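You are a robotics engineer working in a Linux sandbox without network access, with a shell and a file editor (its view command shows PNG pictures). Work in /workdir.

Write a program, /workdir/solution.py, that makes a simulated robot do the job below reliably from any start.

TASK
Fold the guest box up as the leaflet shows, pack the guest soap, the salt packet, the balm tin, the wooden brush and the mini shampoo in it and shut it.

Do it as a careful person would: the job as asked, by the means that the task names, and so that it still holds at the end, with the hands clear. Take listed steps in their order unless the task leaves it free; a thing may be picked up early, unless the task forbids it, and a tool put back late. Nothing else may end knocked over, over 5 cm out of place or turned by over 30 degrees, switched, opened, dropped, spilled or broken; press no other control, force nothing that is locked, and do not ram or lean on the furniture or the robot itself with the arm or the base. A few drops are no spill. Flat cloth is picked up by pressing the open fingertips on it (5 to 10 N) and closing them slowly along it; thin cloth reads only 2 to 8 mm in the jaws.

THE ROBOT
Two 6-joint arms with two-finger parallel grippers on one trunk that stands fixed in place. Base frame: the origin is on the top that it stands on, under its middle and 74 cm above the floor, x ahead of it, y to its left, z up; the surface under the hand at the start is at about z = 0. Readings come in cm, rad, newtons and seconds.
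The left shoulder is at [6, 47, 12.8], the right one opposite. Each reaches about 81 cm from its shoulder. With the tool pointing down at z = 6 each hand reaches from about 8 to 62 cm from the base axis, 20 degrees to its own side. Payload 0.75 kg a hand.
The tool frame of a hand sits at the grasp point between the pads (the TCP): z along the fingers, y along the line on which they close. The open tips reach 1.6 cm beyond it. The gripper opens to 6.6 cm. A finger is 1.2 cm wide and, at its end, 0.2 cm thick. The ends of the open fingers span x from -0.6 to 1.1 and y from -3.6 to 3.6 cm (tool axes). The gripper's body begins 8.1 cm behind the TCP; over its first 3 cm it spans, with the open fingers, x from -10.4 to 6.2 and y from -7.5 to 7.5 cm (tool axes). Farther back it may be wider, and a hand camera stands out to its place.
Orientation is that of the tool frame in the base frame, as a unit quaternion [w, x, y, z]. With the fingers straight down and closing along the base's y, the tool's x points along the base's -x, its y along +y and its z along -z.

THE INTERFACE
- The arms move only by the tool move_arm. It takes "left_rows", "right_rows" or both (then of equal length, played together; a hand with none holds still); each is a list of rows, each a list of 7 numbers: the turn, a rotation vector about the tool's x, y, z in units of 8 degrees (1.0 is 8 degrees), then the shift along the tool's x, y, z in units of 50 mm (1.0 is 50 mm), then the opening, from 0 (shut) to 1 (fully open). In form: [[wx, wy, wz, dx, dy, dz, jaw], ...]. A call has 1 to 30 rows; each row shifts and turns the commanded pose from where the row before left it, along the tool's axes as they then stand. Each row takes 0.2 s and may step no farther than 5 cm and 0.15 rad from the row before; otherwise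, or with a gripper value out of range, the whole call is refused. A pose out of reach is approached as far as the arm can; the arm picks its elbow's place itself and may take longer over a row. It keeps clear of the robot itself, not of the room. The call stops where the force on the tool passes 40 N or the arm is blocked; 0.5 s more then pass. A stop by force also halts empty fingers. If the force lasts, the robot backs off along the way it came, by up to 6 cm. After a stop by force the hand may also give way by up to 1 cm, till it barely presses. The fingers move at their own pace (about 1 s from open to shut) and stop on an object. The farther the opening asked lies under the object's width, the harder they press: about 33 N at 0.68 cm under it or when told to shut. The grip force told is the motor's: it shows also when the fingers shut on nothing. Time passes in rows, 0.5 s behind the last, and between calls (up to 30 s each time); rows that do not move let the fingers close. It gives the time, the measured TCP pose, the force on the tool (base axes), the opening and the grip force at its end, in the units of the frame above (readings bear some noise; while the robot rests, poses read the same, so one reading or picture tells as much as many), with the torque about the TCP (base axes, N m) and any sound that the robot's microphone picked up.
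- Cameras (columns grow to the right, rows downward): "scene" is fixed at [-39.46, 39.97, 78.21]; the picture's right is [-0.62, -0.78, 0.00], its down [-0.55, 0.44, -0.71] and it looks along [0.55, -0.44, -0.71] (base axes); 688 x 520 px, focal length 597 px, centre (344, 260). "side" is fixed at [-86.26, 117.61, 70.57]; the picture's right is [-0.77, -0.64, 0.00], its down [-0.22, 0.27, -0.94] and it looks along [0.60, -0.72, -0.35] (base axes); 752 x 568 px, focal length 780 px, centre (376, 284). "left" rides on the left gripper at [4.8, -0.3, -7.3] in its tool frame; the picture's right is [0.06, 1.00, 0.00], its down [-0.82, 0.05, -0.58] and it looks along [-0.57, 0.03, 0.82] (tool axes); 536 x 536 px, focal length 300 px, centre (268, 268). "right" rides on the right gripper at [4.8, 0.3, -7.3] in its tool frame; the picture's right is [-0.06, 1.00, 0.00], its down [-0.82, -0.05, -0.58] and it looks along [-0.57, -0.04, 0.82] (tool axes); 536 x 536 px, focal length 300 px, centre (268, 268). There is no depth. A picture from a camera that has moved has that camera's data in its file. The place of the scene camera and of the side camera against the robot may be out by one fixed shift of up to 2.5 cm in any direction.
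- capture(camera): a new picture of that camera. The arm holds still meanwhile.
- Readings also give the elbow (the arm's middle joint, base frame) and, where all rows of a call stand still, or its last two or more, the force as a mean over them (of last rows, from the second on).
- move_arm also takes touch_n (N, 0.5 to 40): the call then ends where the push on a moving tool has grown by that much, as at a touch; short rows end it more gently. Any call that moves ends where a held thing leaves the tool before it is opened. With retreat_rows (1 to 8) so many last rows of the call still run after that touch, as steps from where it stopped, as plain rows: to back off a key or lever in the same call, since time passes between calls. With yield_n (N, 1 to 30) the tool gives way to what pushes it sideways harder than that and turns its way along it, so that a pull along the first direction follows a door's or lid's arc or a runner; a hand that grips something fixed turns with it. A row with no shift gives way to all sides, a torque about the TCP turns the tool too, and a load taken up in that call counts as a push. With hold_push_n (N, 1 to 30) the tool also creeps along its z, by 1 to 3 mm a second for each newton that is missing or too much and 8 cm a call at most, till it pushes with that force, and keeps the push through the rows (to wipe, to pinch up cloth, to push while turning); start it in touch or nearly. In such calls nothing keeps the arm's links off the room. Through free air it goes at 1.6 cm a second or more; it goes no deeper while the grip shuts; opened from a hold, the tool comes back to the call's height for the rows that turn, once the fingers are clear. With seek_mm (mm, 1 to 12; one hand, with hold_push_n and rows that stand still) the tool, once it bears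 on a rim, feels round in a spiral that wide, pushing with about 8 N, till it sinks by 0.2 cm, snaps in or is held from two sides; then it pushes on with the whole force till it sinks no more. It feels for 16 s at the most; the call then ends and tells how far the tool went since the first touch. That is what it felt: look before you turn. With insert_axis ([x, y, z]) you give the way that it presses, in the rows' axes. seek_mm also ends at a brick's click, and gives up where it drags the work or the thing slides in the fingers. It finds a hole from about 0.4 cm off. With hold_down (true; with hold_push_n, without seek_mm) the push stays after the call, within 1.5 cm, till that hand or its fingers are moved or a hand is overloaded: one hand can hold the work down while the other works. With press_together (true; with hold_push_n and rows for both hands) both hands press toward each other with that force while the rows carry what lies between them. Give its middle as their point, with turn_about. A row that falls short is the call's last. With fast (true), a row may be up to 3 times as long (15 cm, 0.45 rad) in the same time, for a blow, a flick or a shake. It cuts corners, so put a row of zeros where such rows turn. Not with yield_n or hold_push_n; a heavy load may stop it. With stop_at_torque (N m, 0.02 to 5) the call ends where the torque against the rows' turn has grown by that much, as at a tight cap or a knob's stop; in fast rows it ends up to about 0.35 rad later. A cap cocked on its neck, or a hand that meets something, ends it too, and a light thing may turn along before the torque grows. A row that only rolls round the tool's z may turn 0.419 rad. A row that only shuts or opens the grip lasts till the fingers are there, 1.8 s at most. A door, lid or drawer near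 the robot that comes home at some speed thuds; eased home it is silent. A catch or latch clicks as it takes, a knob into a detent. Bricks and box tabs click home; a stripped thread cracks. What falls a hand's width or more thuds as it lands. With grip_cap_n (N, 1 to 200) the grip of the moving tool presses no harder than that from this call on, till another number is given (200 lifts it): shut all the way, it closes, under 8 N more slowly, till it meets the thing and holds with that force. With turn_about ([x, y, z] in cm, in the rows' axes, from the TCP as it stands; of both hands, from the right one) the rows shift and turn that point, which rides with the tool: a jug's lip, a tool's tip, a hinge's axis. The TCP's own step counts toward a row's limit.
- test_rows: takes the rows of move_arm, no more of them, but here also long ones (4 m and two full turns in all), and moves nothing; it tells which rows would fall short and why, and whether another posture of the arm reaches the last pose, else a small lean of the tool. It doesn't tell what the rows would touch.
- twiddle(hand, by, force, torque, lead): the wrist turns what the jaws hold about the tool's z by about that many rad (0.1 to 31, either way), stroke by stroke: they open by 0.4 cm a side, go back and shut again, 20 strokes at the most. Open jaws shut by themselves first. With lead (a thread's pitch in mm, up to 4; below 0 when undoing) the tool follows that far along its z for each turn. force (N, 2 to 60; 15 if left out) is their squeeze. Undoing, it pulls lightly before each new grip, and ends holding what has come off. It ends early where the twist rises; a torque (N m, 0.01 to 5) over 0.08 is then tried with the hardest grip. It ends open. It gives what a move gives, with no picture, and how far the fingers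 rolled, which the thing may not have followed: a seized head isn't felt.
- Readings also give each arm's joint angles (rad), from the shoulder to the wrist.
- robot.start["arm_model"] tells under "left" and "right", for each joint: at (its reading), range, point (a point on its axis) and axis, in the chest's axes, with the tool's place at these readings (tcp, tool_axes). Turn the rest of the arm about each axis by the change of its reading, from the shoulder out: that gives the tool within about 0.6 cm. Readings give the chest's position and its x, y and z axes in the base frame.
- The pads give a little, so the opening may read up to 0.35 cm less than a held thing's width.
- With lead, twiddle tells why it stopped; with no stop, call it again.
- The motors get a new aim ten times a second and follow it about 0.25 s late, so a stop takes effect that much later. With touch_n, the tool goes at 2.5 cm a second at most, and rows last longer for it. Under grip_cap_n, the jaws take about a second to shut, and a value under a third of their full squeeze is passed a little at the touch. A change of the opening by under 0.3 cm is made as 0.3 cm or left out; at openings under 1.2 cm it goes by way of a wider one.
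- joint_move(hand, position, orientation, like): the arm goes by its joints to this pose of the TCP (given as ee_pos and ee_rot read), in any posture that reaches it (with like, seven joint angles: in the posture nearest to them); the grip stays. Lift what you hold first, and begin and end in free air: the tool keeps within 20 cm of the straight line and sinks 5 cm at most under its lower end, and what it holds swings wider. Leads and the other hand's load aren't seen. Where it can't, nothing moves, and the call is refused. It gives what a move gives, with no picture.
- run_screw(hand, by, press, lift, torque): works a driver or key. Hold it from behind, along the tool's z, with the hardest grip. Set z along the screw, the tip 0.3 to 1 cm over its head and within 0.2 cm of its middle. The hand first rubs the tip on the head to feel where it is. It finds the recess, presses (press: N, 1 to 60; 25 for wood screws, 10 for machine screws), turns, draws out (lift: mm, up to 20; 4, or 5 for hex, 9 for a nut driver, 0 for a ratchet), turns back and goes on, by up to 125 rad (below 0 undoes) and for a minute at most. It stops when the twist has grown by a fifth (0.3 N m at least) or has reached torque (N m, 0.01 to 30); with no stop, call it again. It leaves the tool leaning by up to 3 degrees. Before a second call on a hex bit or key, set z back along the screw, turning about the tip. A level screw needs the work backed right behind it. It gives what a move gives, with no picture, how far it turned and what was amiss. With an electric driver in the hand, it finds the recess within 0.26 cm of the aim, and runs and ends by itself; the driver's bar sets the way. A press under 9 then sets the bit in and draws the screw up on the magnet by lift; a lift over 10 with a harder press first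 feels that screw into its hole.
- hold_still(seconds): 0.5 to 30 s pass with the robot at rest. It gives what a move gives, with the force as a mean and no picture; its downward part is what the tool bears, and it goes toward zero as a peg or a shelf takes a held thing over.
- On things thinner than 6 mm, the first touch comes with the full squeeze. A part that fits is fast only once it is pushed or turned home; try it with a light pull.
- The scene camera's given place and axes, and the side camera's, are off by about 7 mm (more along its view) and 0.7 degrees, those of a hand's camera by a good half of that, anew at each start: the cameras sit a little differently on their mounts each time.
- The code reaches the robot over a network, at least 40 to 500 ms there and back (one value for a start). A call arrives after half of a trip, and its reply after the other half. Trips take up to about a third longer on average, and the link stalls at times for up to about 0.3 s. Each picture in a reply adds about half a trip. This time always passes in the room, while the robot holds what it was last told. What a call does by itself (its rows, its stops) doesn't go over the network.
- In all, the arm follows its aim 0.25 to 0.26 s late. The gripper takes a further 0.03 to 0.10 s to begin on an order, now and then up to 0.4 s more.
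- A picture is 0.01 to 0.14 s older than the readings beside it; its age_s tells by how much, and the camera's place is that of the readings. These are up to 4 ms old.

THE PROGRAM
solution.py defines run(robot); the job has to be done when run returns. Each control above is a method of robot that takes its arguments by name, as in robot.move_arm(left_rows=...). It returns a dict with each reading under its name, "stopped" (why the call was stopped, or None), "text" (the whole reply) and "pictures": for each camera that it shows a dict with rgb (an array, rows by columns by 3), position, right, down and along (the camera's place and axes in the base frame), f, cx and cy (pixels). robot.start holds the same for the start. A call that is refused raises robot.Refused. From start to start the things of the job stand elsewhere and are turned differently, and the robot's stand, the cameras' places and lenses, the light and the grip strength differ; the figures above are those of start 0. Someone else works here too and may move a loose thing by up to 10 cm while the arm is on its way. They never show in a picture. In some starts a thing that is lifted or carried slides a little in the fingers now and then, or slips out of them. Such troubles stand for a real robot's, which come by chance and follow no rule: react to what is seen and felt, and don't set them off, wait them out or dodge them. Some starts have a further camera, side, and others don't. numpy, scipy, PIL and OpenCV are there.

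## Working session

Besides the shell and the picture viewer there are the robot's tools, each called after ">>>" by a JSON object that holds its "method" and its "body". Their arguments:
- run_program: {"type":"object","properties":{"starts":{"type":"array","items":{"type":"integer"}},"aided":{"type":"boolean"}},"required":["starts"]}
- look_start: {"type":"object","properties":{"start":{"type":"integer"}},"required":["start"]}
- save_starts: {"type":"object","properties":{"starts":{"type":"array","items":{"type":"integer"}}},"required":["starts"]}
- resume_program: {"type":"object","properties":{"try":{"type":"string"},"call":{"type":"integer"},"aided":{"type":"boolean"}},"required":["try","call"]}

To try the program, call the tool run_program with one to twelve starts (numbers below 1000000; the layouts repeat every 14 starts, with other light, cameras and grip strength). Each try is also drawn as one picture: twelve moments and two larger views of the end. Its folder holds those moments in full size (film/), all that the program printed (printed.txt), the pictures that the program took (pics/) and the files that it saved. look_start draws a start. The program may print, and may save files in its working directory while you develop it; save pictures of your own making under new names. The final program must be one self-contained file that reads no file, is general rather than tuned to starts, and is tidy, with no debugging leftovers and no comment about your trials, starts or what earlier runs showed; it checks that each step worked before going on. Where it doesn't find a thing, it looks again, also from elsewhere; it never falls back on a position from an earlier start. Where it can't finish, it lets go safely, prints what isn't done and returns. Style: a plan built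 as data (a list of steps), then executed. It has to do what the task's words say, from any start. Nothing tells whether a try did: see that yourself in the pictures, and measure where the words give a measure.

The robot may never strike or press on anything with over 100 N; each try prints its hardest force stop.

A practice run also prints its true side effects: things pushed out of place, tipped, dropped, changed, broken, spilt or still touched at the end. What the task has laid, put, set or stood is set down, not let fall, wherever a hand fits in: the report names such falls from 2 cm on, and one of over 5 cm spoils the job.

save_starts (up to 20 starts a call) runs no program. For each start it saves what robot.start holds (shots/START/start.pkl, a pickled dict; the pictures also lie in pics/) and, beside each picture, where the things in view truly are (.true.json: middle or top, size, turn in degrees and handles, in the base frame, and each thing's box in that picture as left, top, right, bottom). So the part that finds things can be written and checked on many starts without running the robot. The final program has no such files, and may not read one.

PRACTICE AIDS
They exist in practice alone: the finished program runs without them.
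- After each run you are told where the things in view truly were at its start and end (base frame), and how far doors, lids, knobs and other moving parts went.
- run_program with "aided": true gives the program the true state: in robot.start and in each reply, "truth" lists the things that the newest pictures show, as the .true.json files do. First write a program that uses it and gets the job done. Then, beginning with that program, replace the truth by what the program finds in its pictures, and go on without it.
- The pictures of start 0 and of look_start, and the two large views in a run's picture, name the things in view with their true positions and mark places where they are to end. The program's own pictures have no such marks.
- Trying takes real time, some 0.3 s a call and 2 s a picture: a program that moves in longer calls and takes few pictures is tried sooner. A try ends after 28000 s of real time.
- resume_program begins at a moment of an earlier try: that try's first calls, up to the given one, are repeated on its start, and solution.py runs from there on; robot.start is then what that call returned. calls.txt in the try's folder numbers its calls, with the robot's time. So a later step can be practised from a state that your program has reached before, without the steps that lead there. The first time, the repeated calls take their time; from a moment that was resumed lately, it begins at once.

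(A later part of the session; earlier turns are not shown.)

```bash
cd /workdir && cp -r src old/src9 && cp solution.py old/solution_129.py && tail -n 30 runs/129_start87/calls.txt | cut -c1-260 && ls runs/129_start87/pics | tail -12
```

```text
272 741.2 s move_arm
273 742.1 s joint_move
274 743.0 s joint_move
275 743.9 s move_arm
276 745.4 s move_arm
277 746.2 s joint_move
278 747.1 s move_arm
279 748.6 s move_arm
280 749.5 s joint_move
281 750.5 s joint_move
282 751.4 s move_arm
283 752.8 s move_arm
284 753.7 s joint_move
285 754.6 s move_arm
286 756.2 s move_arm
287 757.1 s joint_move
288 758.0 s joint_move
289 758.9 s move_arm
290 760.1 s move_arm
291 761.0 s joint_move
292 761.9 s move_arm
293 763.1 s move_arm
294 764.0 s joint_move
295 764.9 s joint_move
296 765.8 s move_arm
297 767.0 s move_arm
298 767.9 s joint_move
299 768.8 s move_arm
300 770.0 s move_arm
301 770.9 s joint_move
251_right.json
251_right.png
252_scene.json
252_scene.png
276_right.json
276_right.png
277_scene.json
277_scene.png
286_right.json
286_right.png
287_scene.json
287_scene.png
```

View /workdir/runs/129_start87/film.png

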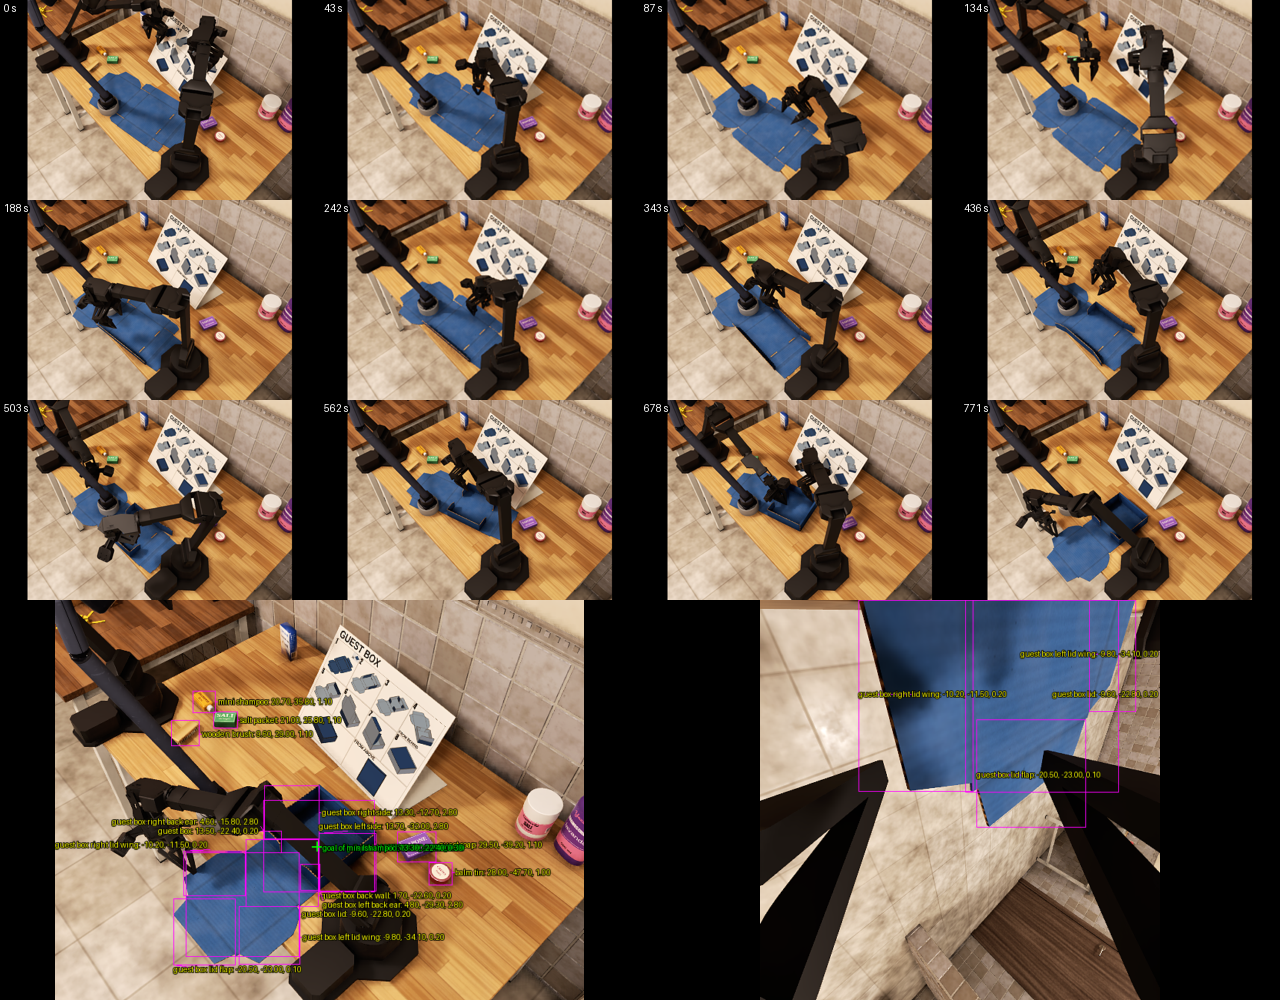

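View /workdir/runs/129_start90/film.png

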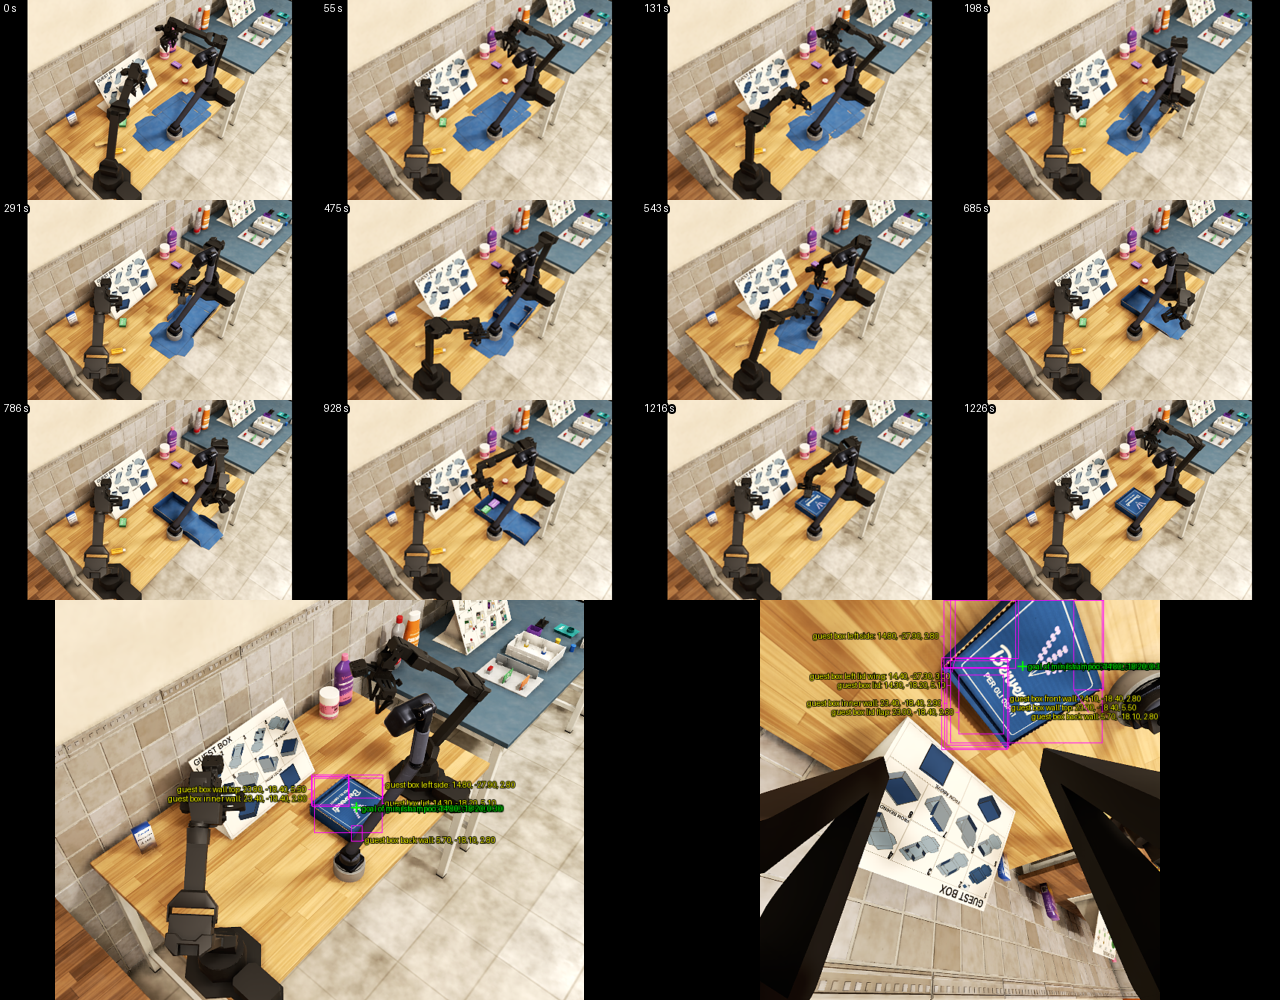

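```bash
cd /workdir && cat src/b_motion.py src/e_job.py
```

```text
# ---------------------------------------------------------------- motion

class Failure(Exception):
    """A step did not work."""


FULL_GAP = 6.59
JAW_STEP = 0.31                         # the least change of the opening that the gripper makes directly
JOINT_STIFFNESS = vec(150, 225, 280, 75, 200, 10) * 100     # N cm per rad
WAIT = ()


class Load:
    """A force that the hand is to exert, at a point given in the fingertip frame."""

    def __init__(self, force=(0, 0, 0), point=(0, 0, 0)):
        self.force, self.point = vec(*force), vec(*point)

    def deflection(self, hand, q):
        here = forward(hand, q) @ self.point
        levers = np.array([forward(hand, q + 1e-5 * e) @ self.point - here for e in np.eye(6)]) / 1e-5
        return levers @ self.force / JOINT_STIFFNESS


UNLOAD = Load()


def slack(hand, q, loaded):
    """How far each joint sags under the arm's weight, and how far its friction holds it back."""
    lever = np.linalg.norm((forward(hand, q) @ (0.8 * WRIST) - SHOULDER[hand])[:2])
    return (np.radians([0, 0.027 * lever, 0.33, 0, 0, 0]),
            np.radians([0.11, 0.4 if loaded else 0.025 * lever, 0.48, 0.17, 0.32, 0.1]))


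def rows_along(aims):
    """The rows that lead from each aim (a TCP pose and a jaw opening) to the next."""
    steps = [(a.inverse() @ b, jaw) for (a, _), (b, jaw) in zip(aims, aims[1:])]
    return [np.r_[np.degrees(to_rotvec(step.R)) / 8, step.p / 5, np.clip(jaw / FULL_GAP, 0, 1)].tolist()
            for step, jaw in steps]


def rows_between(a, b, pace, spin=0.115):
    travel = max(np.linalg.norm(a.p - b.p), np.linalg.norm(a @ -TIP - b @ -TIP))
    return max(1, int(np.ceil(max(travel / pace, np.linalg.norm(to_rotvec(a.R.T @ b.R)) / spin))))


# Spheres (x, y, z, radius) that stand for a hand, in its fingertip frame, and for the robot's fixed parts.
HAND_SHAPE = np.array([(0, 2.5, -1, 1.3), (0, -2.5, -1, 1.3), (0, 3, -5, 2.5), (0, -3, -5, 2.5), (0, 6, -10, 2.3),
                       (0, -6, -10, 2.3), (4.2, 0, -9, 2.3), (-8.5, 0, -13.7, 3.4), (0, 0, -14, 4), (*WRIST, 4)])
ROBOT_SHAPE = np.vstack([np.linspace((0, 0, 0, 5), (0, 0, 10, 4), 4), np.linspace((0, 0, 10, 3), (-16, 0, 58, 3), 17),
                         *(np.linspace((6, y, 0, 9.5), (6, y, 13, 9.5), 3) for y in (47, -47)),
                         *((-7, y, 3, 8) for y in (47, -47))])


def arm_shape(hand, q):
    elbow, pose = arm_chain(hand, q)
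    return np.vstack([np.c_[pose @ HAND_SHAPE[:, :3], HAND_SHAPE[:, 3]], np.linspace((*(pose @ WRIST), 4), (*elbow, 4), 7)])


def joint_travel(a, b):
    return np.linalg.norm((a - b) * (3, 3, 2, 1, 1, 1))


def distance(a, b):
    return (cdist(a[:, :3], b[:, :3]) - a[:, 3:] - b[:, 3]).min()


class Arm:
    def __init__(self, hand, reply):
        self.hand = hand
        self.model = Calibration(hand)
        self.read(reply)
        self.jaw = self.gap
        self.resume()

    def read(self, reply):
        w, x, y, z = reply[self.hand + "_ee_rot"]
        tcp = Pose(reply[self.hand + "_ee_pos"], Rotation.from_quat([x, y, z, w]).as_matrix())
        self.q = inverse(self.hand, tcp @ Pose(TIP))
        self.gap, self.squeeze = reply[self.hand + "_finger_gap"], reply[self.hand + "_grasp_force"]
        self.force = vec(*reply[self.hand + "_contact_force"])

    def resume(self):
        """Take the measured posture as the commanded one, as the robot does after a stop."""
        self.sent, self.wanted, self.trend, self.load = self.q, self.q, np.zeros(6), UNLOAD

    @property
    def pose(self):
        return self.model.pose(self.q)

    @property
    def goal(self):
        return self.model.pose(self.wanted)

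    @property
    def aim(self):
        return forward(self.hand, self.sent) @ Pose(-TIP)

    def reaches(self, pose, margin=0.0):
        q = self.model.joints(pose)
        return bool(np.all(q > JOINT_LOW + margin) and np.all(q < JOINT_HIGH - margin))

    def aims_to(self, q, jaw, load):
        """The aims that lead to q. Each joint is sent on by what sag, friction and the load take away."""
        sag, friction = slack(self.hand, q, load is not UNLOAD)
        if load is not self.load and q is self.wanted:
            self.trend = np.zeros(6)
        self.trend = np.clip(self.trend + (q - self.wanted) / np.radians(0.1), -1, 1)
        before = self.aim
        self.wanted, self.load = q, load
        if abs(jaw - self.jaw) > JAW_STEP:
            self.jaw = jaw if jaw > 2 * JAW_STEP else 0.0
        self.sent = q - sag + friction * self.trend + load.deflection(self.hand, q)
        shares = np.linspace(0, 1, rows_between(before, self.aim, 4.8, 0.145) + 1)[1:]
        return [(before.toward(self.aim, share), self.jaw) for share in shares]

    def track(self, way, pace):
        """A way lists poses, jaw openings, loads, or tuples of these. Gives (joints, jaw, load) for each row."""
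        pose, q, jaw, load, track = self.goal, self.wanted, self.jaw, self.load, []
        for station in way:
            postures = [q]
            for part in station if isinstance(station, tuple) else (station,):
                if isinstance(part, Load):
                    load = part
                elif isinstance(part, Pose):
                    between = [pose.toward(part, s) for s in np.linspace(0, 1, rows_between(pose, part, pace) + 1)[1:]]
                    if not all(map(self.reaches, between)):
                        raise Failure(f"the {self.hand} hand cannot reach {part.p.round(1)}")
                    pose, postures = part, [self.model.joints(p) for p in between]
                else:
                    jaw = part
            track += [(posture, jaw, load) for posture in postures]
            q = postures[-1]
        return track


class Arms:
    """Both arms, moved by true fingertip poses."""

    def __init__(self, robot):
        self.robot = robot
        self.arm = {hand: Arm(hand, robot.start) for hand in HANDS}
        self.reply = robot.start
        self.obstacles = {"robot": ROBOT_SHAPE}

    def __getitem__(self, hand):
        return self.arm[hand]

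    def note(self, reply):
        self.reply = reply
        for arm in self.arm.values():
            arm.read(reply)

    def anchor(self, hand, aim=None):
        """Rows are relative; this fixes the commanded pose that they start from."""
        aim = aim or self.arm[hand].aim
        x, y, z, w = Rotation.from_matrix(aim.R).as_quat().tolist()
        self.note(self.robot.joint_move(hand=hand, position=aim.p.tolist(), orientation=[w, x, y, z]))

    def clearance(self, hand, q):
        other = next(arm for arm in self.arm.values() if arm.hand != hand)
        return distance(arm_shape(hand, q), np.vstack([arm_shape(other.hand, other.q), *self.obstacles.values()]))

    def free(self, hand, pose, room=1.0):
        arm = self.arm[hand]
        return arm.reaches(pose, 0.03) and self.clearance(hand, arm.model.joints(pose)) > room

    def allows(self, hand, poses):
        """Whether the robot's own guard against meeting itself lets the hand take the poses (rows 10 and on)."""
        arm = self.arm[hand]
        postures = [arm.model.joints(pose) for pose in poses]
        aims = [(forward(hand, q) @ Pose(-TIP), arm.jaw) for q in (*np.linspace(arm.sent, postures[0], 10), *postures)]
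        return not re.search(r"short: row[^(]*\d\d", self.robot.test_rows(**{hand + "_rows": rows_along(aims)})["text"])

    def nearest(self, hand, choices):
        """From the first list of poses in which any is free, the one that the hand comes to soonest."""
        arm = self.arm[hand]
        for poses in choices:
            poses = [pose for pose in poses if self.free(hand, pose, 1.8)]
            if poses:
                return min(poses, key=lambda pose: joint_travel(arm.model.joints(pose), arm.wanted))
        raise Failure(f"the {hand} hand has no room")

    def route(self, hand, pose):
        """A way through free air to the pose, made of stretches that are straight in the joints."""
        arm = self.arm[hand]
        ends = [arm.wanted, arm.model.joints(pose)]
        lane = np.arctan2(-SHOULDER[hand][1], 10)
        stops = ends + [
            np.r_[waist, inverse(hand, Pose(SHOULDER[hand] + spot, axes(-Z, -X)))[1:5], end[5]]
            for waist in (ends[0][0], ends[1][0], lane) for spot in ((27, 0, 4), (42, 0, 2), (24, 0, 20)) for end in ends]
        room = [min(2.0, self.clearance(hand, q)) for q in ends] + [2.0] * len(stops)
        lowest = min(9, *(forward(hand, q).p[2] for q in ends)) - 0.5

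        def travel(chain):
            return sum(joint_travel(stops[a], stops[b]) + 0.1 for a, b in zip(chain, chain[1:]))

        @cache
        def free(a, b):
            shares = np.linspace(0, 1, 3 + int(8 * travel((a, b))))
            return all(self.clearance(hand, q) > min(room[a], room[b]) - 0.3 and forward(hand, q).p[2] > lowest
                       for q in stops[a] + np.outer(shares, stops[b] - stops[a]))

        chains = [(0, *via, 1) for count in range(3) for via in permutations(range(2, len(stops)), count)]
        chain = next((chain for chain in sorted(chains, key=travel) if all(map(free, chain, chain[1:]))), None)
        if chain is None or not arm.reaches(pose):
            raise Failure(f"the {hand} hand has no free way to {pose.p.round(1)}")
        fine = [arm.model.pose(q) for a, b in zip(chain, chain[1:]) for q in np.linspace(stops[a], stops[b], 150)]
        way = [fine[0]]
        for here, ahead in zip(fine[1:], fine[2:]):
            if rows_between(way[-1], ahead, 3.0) > 1:
                way.append(here)
        return way[1:] + [pose]

    def rest(self, seconds):
        self.note(self.robot.hold_still(seconds=seconds))

    def move(self, ways, pace=3.0, **options):
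        """Play the hands' ways together. Returns whether they ran to their ends."""
        tracks = {hand: self.arm[hand].track(way, pace) for hand, way in ways.items()}
        aims = {hand: [(self.arm[hand].aim, self.arm[hand].jaw)] for hand in ways}
        for hand, track in tracks.items():
            aims[hand] += [aim for state in track for aim in self.arm[hand].aims_to(*state)]
        length = max(map(len, aims.values()), default=0)
        for own in aims.values():
            own += own[-1:] * (length - len(own))
        done = 0
        while done < length - 1:
            rows = {hand + "_rows": rows_along(own[done:done + 31]) for hand, own in aims.items()}
            self.note(self.robot.move_arm(**rows, **options))
            idle = [arm for hand, arm in self.arm.items() if hand not in ways and self.reply["stopped"]]
            for arm in idle:
                arm.sent = arm.q
            emptied = re.search(r"row (\d+).*held thing left", self.reply["text"])
            if emptied:
                done += int(emptied.group(1))
                self.move({arm.hand: [WAIT] for arm in idle})
                for hand, own in aims.items():
                    self.anchor(hand, own[done][0])
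            elif self.reply["stopped"] or "out of reach" in self.reply["text"]:
                for hand in ways:
                    self.arm[hand].resume()
                return False
            else:
                done += 30
        return True


# ---------------------------------------------------------------- the robot and what it knows

PARKED = {"left": vec(-0.9, -0.55, 1.55, 0, 1.9, 0), "right": vec(0.9, -0.55, 1.55, 0, 1.9, 0)}


class Job:
    def __init__(self, robot):
        self.arms = Arms(robot)
        self.box = None
        self.doubt = {}                 # the creases that have been worked since the last look, with their ranges
        self.scene_camera = None
        self.rear = None                # the x of the table's rear edge
        self.surveys = []               # the pictures for the calibration
        self.attempt = 0                # how often the present step has failed
        self.overview = {}              # TopViews of the table, by the spot looked at

    def picture(self, name):
        view = View(name, self.arms.robot.capture(camera=name)["pictures"][name], self.arms.arm.get(name))
        if name == "scene" and self.scene_camera:
            view.camera = self.scene_camera
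        return view

    def move(self, hand, *way, **options):
        if not self.arms.move({hand: way}, **options):
            raise Failure(f"the {hand} arm was stopped")

    def fly(self, hand, pose, jaw=WAIT):
        self.move(hand, jaw, *self.arms.route(hand, pose))

    def parked(self, hand):
        return joint_travel(self.arms[hand].wanted, PARKED[hand]) < 0.2

    def park(self, hand):
        if not self.parked(hand):
            self.fly(hand, self.arms[hand].model.pose(PARKED[hand]))

    def expect_card(self, hand):
        if not 0.08 < self.arms[hand].gap < 1.4:
            raise Failure(f"the {hand} hand missed the card")

    def better_side(self, hand, poses):
        """The side (1 or -1) for the hand's camera on which poses(side) leave the arm the most room."""
        def room(side):
            postures = np.array([self.arms[hand].model.joints(pose) for pose in poses(side)])
            return min(10 * (postures - JOINT_LOW).min(), 10 * (JOINT_HIGH - postures).min(),
                       10 * (3 - abs(np.diff(postures, axis=0)).max()), *(self.arms.clearance(hand, q) for q in postures))

        return max((1, -1), key=room)

    def view_from(self, hand, place, target, tops=range(0, 360, 20)):
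        """A picture of a target from a place, or from as near to that as there is room."""
        shifts = sorted(product(range(-16, 17, 4), range(-16, 17, 4), (0, 6)), key=np.linalg.norm)
        choices = ([looking(hand, vec(*shift) + place, target, turn(Z, top) @ X) for top in tops] for shift in shifts)
        self.move(hand, FULL_GAP, *self.arms.route(hand, self.arms.nearest(hand, choices)), WAIT, WAIT)
        return self.picture(hand)

    def assume(self, angles):
        self.box = Box(self.box.place, self.box.angles | angles)

    def look(self, spot=(0, 0), spread=1.5):
        """Measure the box's place, and the angles that are in doubt, from over a spot in its frame."""
        target = self.box.pose @ (*spot, 0)
        height = max(26, self.box.crease("flap").p[2] + 16)
        views = [self.view_from("right", target + height * Z, target), self.picture("scene")]
        self.box, self.doubt = fit_box(views, self.box, self.doubt, spread), {}

    def withdraw(self, hand):
        """Set down or let go what the hand holds, and draw the hand back."""
        arm = self.arms[hand]
        self.arms.move({hand: [UNLOAD]})
        if arm.gap > 1.8 and arm.squeeze > 5 and arm.jaw == 0:
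            self.arms.move({hand: [arm.goal.shifted(Z * (0.7 - arm.goal.p[2]))]}, pace=0.3, touch_n=10)
        back = arm.goal @ Pose(-5 * Z)
        way = takewhile(arm.reaches, (back, back.shifted(5 * Z))) if arm.goal.p[2] < 14 else ()
        self.arms.move({hand: [min(FULL_GAP, arm.gap + 1.5), WAIT, WAIT, *way]}, grip_cap_n=200)
        with suppress(self.arms.robot.Refused):
            self.arms.anchor(hand)

    def free_hands(self):
        """Draw both hands back and park them. Either may be in the other's way at first."""
        for retreat, hand in product((self.withdraw, self.park, self.park), HANDS[::-1]):
            with suppress(Failure, self.arms.robot.Refused):
                retreat(hand)

    def recover(self):
        """After a step has failed: free the hands and look anew."""
        self.free_hands()
        for hand in HANDS:
            self.park(hand)
            self.arms.anchor(hand)
        if self.box is None or not (self.doubt or any(self.box.angles.values())):
            self.box = find_blank(self.picture("scene"))
        else:
            self.box = fit_box([self.picture("scene")], self.box, self.doubt, spread=4)
            self.look()
```

```bash
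cd /workdir && cat src/g_plan.py src/a_kin.py; sed -n 240,301p runs/129_start87/calls.txt | tr '\n' ';'
```

```text
# ---------------------------------------------------------------- the plan

# A step is a name and its actions. After a failure the step begins anew; an action whose work is done does nothing.
PLAN = [
    ("find the blank",
     [(clear_view,), (calibrate, {"right": SURVEY["right"][:5]})]),
    ("slide the blank to the table's edge",
     [(drag_blank,), (calibrate, {"right": SURVEY["right"][5:], "left": SURVEY["left"]})]),
    ("fold up the left wall",
     [(fold_rear_walls,)]),
    ("stand both side walls up",
     [(tow_by_side, FOR_WALLS), (start_fold, "right wall"),
      (square_up, crease_to, "right wall", 87.3, 158), (square_up, crease_to, "left wall", 85.8, 158.5)]),
    ("fold the ears in",
     [(tow_back, FOR_EARS), (hold_flap,),
      (square_up, roll_ear, "right back ear", 87, 156), (square_up, roll_ear, "left back ear", 87, 156),
      (square_up, roll_ear, "left front ear", 84, 150), (square_up, roll_ear, "right front ear", 84, 150), (let_go,)]),
    ("roll the front wall over the ears and lock it",
     [(tow_by_side, FOR_FRONT), (hold_base,), (raise_front,), (roll_over,), (lock_front,), (let_go,)]),
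    ("fold the lid's right wing",
     [(tow_lid_out, FOR_WING), (start_fold, "right wing", 120, (0, 5)),
      (square_up, crease_to, "right wing", 89, 160, (0, -2))]),
    ("fold the lid's left wing and its flap",
     [(tow_lid_out, FOR_PACKING), (start_fold, "left wing", 120, (0, 5.7)),
      (square_up, crease_to, "left wing", 89, 160, (0, -2)), (start_fold, "flap", 135, (-4, 0))]),
    ("tow the box to where both hands reach in", [(tow_by_front, FOR_PACKING)]),
    ("pack the guest soap", [(pack, SOAP, (-4.0, -3.1))]),
    ("pack the salt packet", [(pack, SALT, (4.0, -3.8))]),
    ("pack the balm tin", [(pack, TIN, (-5.6, 3.1))]),
    ("pack the wooden brush", [(pack, BRUSH, (1.1, 5.8))]),
    ("pack the mini shampoo", [(pack, SHAMPOO, (2.8, 1.3))]),
    ("shut the lid",
     [(tow_for_lid,), (swing_lid,), (tuck_flap,), (lower_lid,), (press_lid,), (press_front,), (press_lid,),
      (expect_lid_at, 175), (Job.park, "right")]),
]
ATTEMPTS = 7


def perform(job, name, actions):
    """Do a step; if it fails, recover and try it again. Returns whether it got done."""
    for attempt in range(ATTEMPTS):
        job.attempt = attempt
        try:
            if attempt:
                job.recover()
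            for action, *arguments in actions:
                action(job, *arguments)
            return True
        except (Failure, job.arms.robot.Refused) as problem:
            print(f"{name}: {problem}")
    return False


def run(robot):
    job = Job(robot)
    for index, step in enumerate(PLAN):
        if not perform(job, *step):
            print("Not done:", "; ".join(name for name, _ in PLAN[index:]))
            job.free_hands()
            return
"""Fold the guest box from its flat blank, pack five things in it and shut it."""

import re
from contextlib import suppress
from functools import cache
from itertools import permutations, product, takewhile

import cv2
import numpy as np
from scipy.ndimage import map_coordinates
from scipy.optimize import least_squares
from scipy.spatial.distance import cdist
from scipy.spatial.transform import Rotation

# Lengths are in cm. Angles are in degrees, except joint angles and rotation vectors.

HANDS = ("left", "right")


# ---------------------------------------------------------------- geometry

def vec(*values):
    return np.array(values, float)


def unit(v):
    v = np.asarray(v, float)
    return v / np.linalg.norm(v)


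def sin(angle):
    return np.sin(np.radians(angle))


def cos(angle):
    return np.cos(np.radians(angle))


def wrap(angle, period=360.0):
    return (angle + period / 2) % period - period / 2


def heading(v):
    return np.degrees(np.arctan2(v[1], v[0]))


def from_rotvec(v):
    return cv2.Rodrigues(np.asarray(v, float))[0]


def to_rotvec(matrix):
    return Rotation.from_matrix(matrix).as_rotvec()


def turn(axis, angle):
    return from_rotvec(unit(axis) * np.radians(angle))


X, Y, Z = np.eye(3)


class Pose:
    """A rigid transform: a place p and a matrix of axes R."""

    def __init__(self, p=(0, 0, 0), R=np.eye(3)):
        self.p, self.R = np.array(p, float), R

    def __matmul__(self, other):
        if isinstance(other, Pose):
            return Pose(self.p + self.R @ other.p, self.R @ other.R)
        return np.asarray(other, float) @ self.R.T + self.p

    def inverse(self):
        return Pose(-self.R.T @ self.p, self.R.T)

    def shifted(self, shift):
        return Pose(self.p + shift, self.R)

    def toward(self, other, share):
        spin = from_rotvec(to_rotvec(self.R.T @ other.R) * share)
        return Pose(self.p + (other.p - self.p) * share, self.R @ spin)


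def on_table(x, y, yaw):
    return Pose((x, y, 0), turn(Z, yaw))


def hinged(point, axis, angle):
    R = turn(axis, angle)
    return Pose(point - R @ point, R)


def axes(along, camera_side):
    """Tool axes with the fingers pointing along one direction and the camera on a given side."""
    z = unit(along)
    y = unit(np.cross(z, camera_side))
    return np.column_stack([np.cross(y, z), y, z])


# ---------------------------------------------------------------- arm kinematics

SHOULDER = {"left": vec(6, 47, 12.82), "right": vec(6, -47, 12.82)}
UPPER_ARM, FOREARM = vec(5.955, 0, 30), 30.0
TIP = vec(0.35, 0, 1.6)                 # the middle between the fingertips, from the TCP
WRIST = vec(0, 0, -20) - TIP            # the wrist's centre, from that middle
FLANGE = np.column_stack([-Z, Y, X])
JOINT_LOW = vec(-3.0, -1.8, 0.25, -3.0, 0.2, -3.0)
JOINT_HIGH = vec(3.04, 1.2, 3.08, 3.0, 2.17, 3.0)


def arm_chain(hand, q):
    """The elbow's place and the fingertip pose at these joint angles."""
    waist = from_rotvec(Z * q[0])
    elbow = SHOULDER[hand] + waist @ from_rotvec(Y * q[1]) @ UPPER_ARM
    fore = waist @ from_rotvec(Y * (q[1] + q[2] - np.pi / 2))
    R = fore @ from_rotvec(X * q[3]) @ from_rotvec(Y * q[4]) @ from_rotvec(X * q[5]) @ FLANGE
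    return elbow, Pose(elbow + fore[:, 0] * FOREARM - R @ WRIST, R)


def forward(hand, q):
    return arm_chain(hand, q)[1]


def inverse(hand, pose):
    """Joint angles for a fingertip pose; out of reach, those of the stretched arm."""
    w = pose @ WRIST - SHOULDER[hand]
    upper = np.linalg.norm(UPPER_ARM)
    reach = np.clip(np.linalg.norm(w), 2, upper + FOREARM - 1e-6)
    lift = np.arccos((upper ** 2 + reach ** 2 - FOREARM ** 2) / (2 * upper * reach))
    bend = np.arccos((reach ** 2 - upper ** 2 - FOREARM ** 2) / (2 * upper * FOREARM))
    rise = np.arctan2(w[2], np.hypot(w[0], w[1])) + lift
    waist = np.arctan2(w[1], w[0])
    shoulder = np.arctan2(UPPER_ARM[2], UPPER_ARM[0]) - rise
    M = (from_rotvec(Z * waist) @ from_rotvec(Y * (bend - rise))).T @ pose.R @ FLANGE.T
    return vec(waist, shoulder, np.pi / 2 - shoulder - rise + bend, np.arctan2(M[1, 0], -M[2, 0]),
               np.arccos(np.clip(M[0, 0], -1, 1)), np.arctan2(M[0, 1], M[0, 2]))


MOUNT = {"left": Pose((4.8, -0.3, -7.3) - TIP, from_rotvec((-0.490, -0.462, 1.459))),
         "right": Pose((4.8, 0.3, -7.3) - TIP, from_rotvec((-0.469, -0.498, 1.574)))}
ERROR_SPREAD = np.r_[np.radians([0.8, 0.6, 0.8, 3, 3, 3]), [0.7, 0.7, 0.5], np.radians([0.3] * 3),
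                     [0.7] * 3, np.radians([0.25] * 3)]


class Calibration:
    """How an arm differs from its readings: joint offsets, its base's place, its camera's mount."""

    def __init__(self, hand, values=np.zeros(18)):
        self.hand, self.values = hand, values
        self.offsets = values[:6]
        tilt = from_rotvec(values[9:12])
        self.base = Pose(SHOULDER[hand] - tilt @ SHOULDER[hand] + values[6:9], tilt)
        self.mount = Pose(MOUNT[hand].p + values[12:15], from_rotvec(values[15:]) @ MOUNT[hand].R)

    def pose(self, q):
        return self.base @ forward(self.hand, q + self.offsets)

    def joints(self, pose):
        return inverse(self.hand, self.base.inverse() @ pose) - self.offsets

    def camera(self, q):
        return self.pose(q) @ self.mount


240 677.7 s capture;241 678.0 s capture;242 681.6 s move_arm;243 686.5 s move_arm;244 687.4 s joint_move;245 691.2 s move_arm;246 693.9 s move_arm;247 700.6 s move_arm;248 704.4 s move_arm;249 708.0 s move_arm;250 708.1 s capture;251 708.4 s capture;252 716.3 s move_arm;253 721.0 s move_arm;254 721.9 s move_arm;255 723.4 s move_arm;256 724.2 s joint_move;257 725.1 s move_arm;258 726.6 s move_arm;259 727.5 s joint_move;260 728.4 s joint_move;261 729.2 s move_arm;262 730.7 s move_arm;263 731.6 s joint_move;264 732.5 s move_arm;265 733.9 s move_arm;266 734.8 s joint_move;267 735.7 s joint_move;268 736.6 s move_arm;269 738.1 s move_arm;270 738.9 s joint_move;271 739.8 s move_arm;272 741.2 s move_arm;273 742.1 s joint_move;274 743.0 s joint_move;275 743.9 s move_arm;276 745.4 s move_arm;277 746.2 s joint_move;278 747.1 s move_arm;279 748.6 s move_arm;280 749.5 s joint_move;281 750.5 s joint_move;282 751.4 s move_arm;283 752.8 s move_arm;284 753.7 s joint_move;285 754.6 s move_arm;286 756.2 s move_arm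;287 757.1 s joint_move;288 758.0 s joint_move;289 758.9 s move_arm;290 760.1 s move_arm;291 761.0 s joint_move;292 761.9 s move_arm;293 763.1 s move_arm;294 764.0 s joint_move;295 764.9 s joint_move;296 765.8 s move_arm;297 767.0 s move_arm;298 767.9 s joint_move;299 768.8 s move_arm;300 770.0 s move_arm;301 770.9 s joint_move;
```

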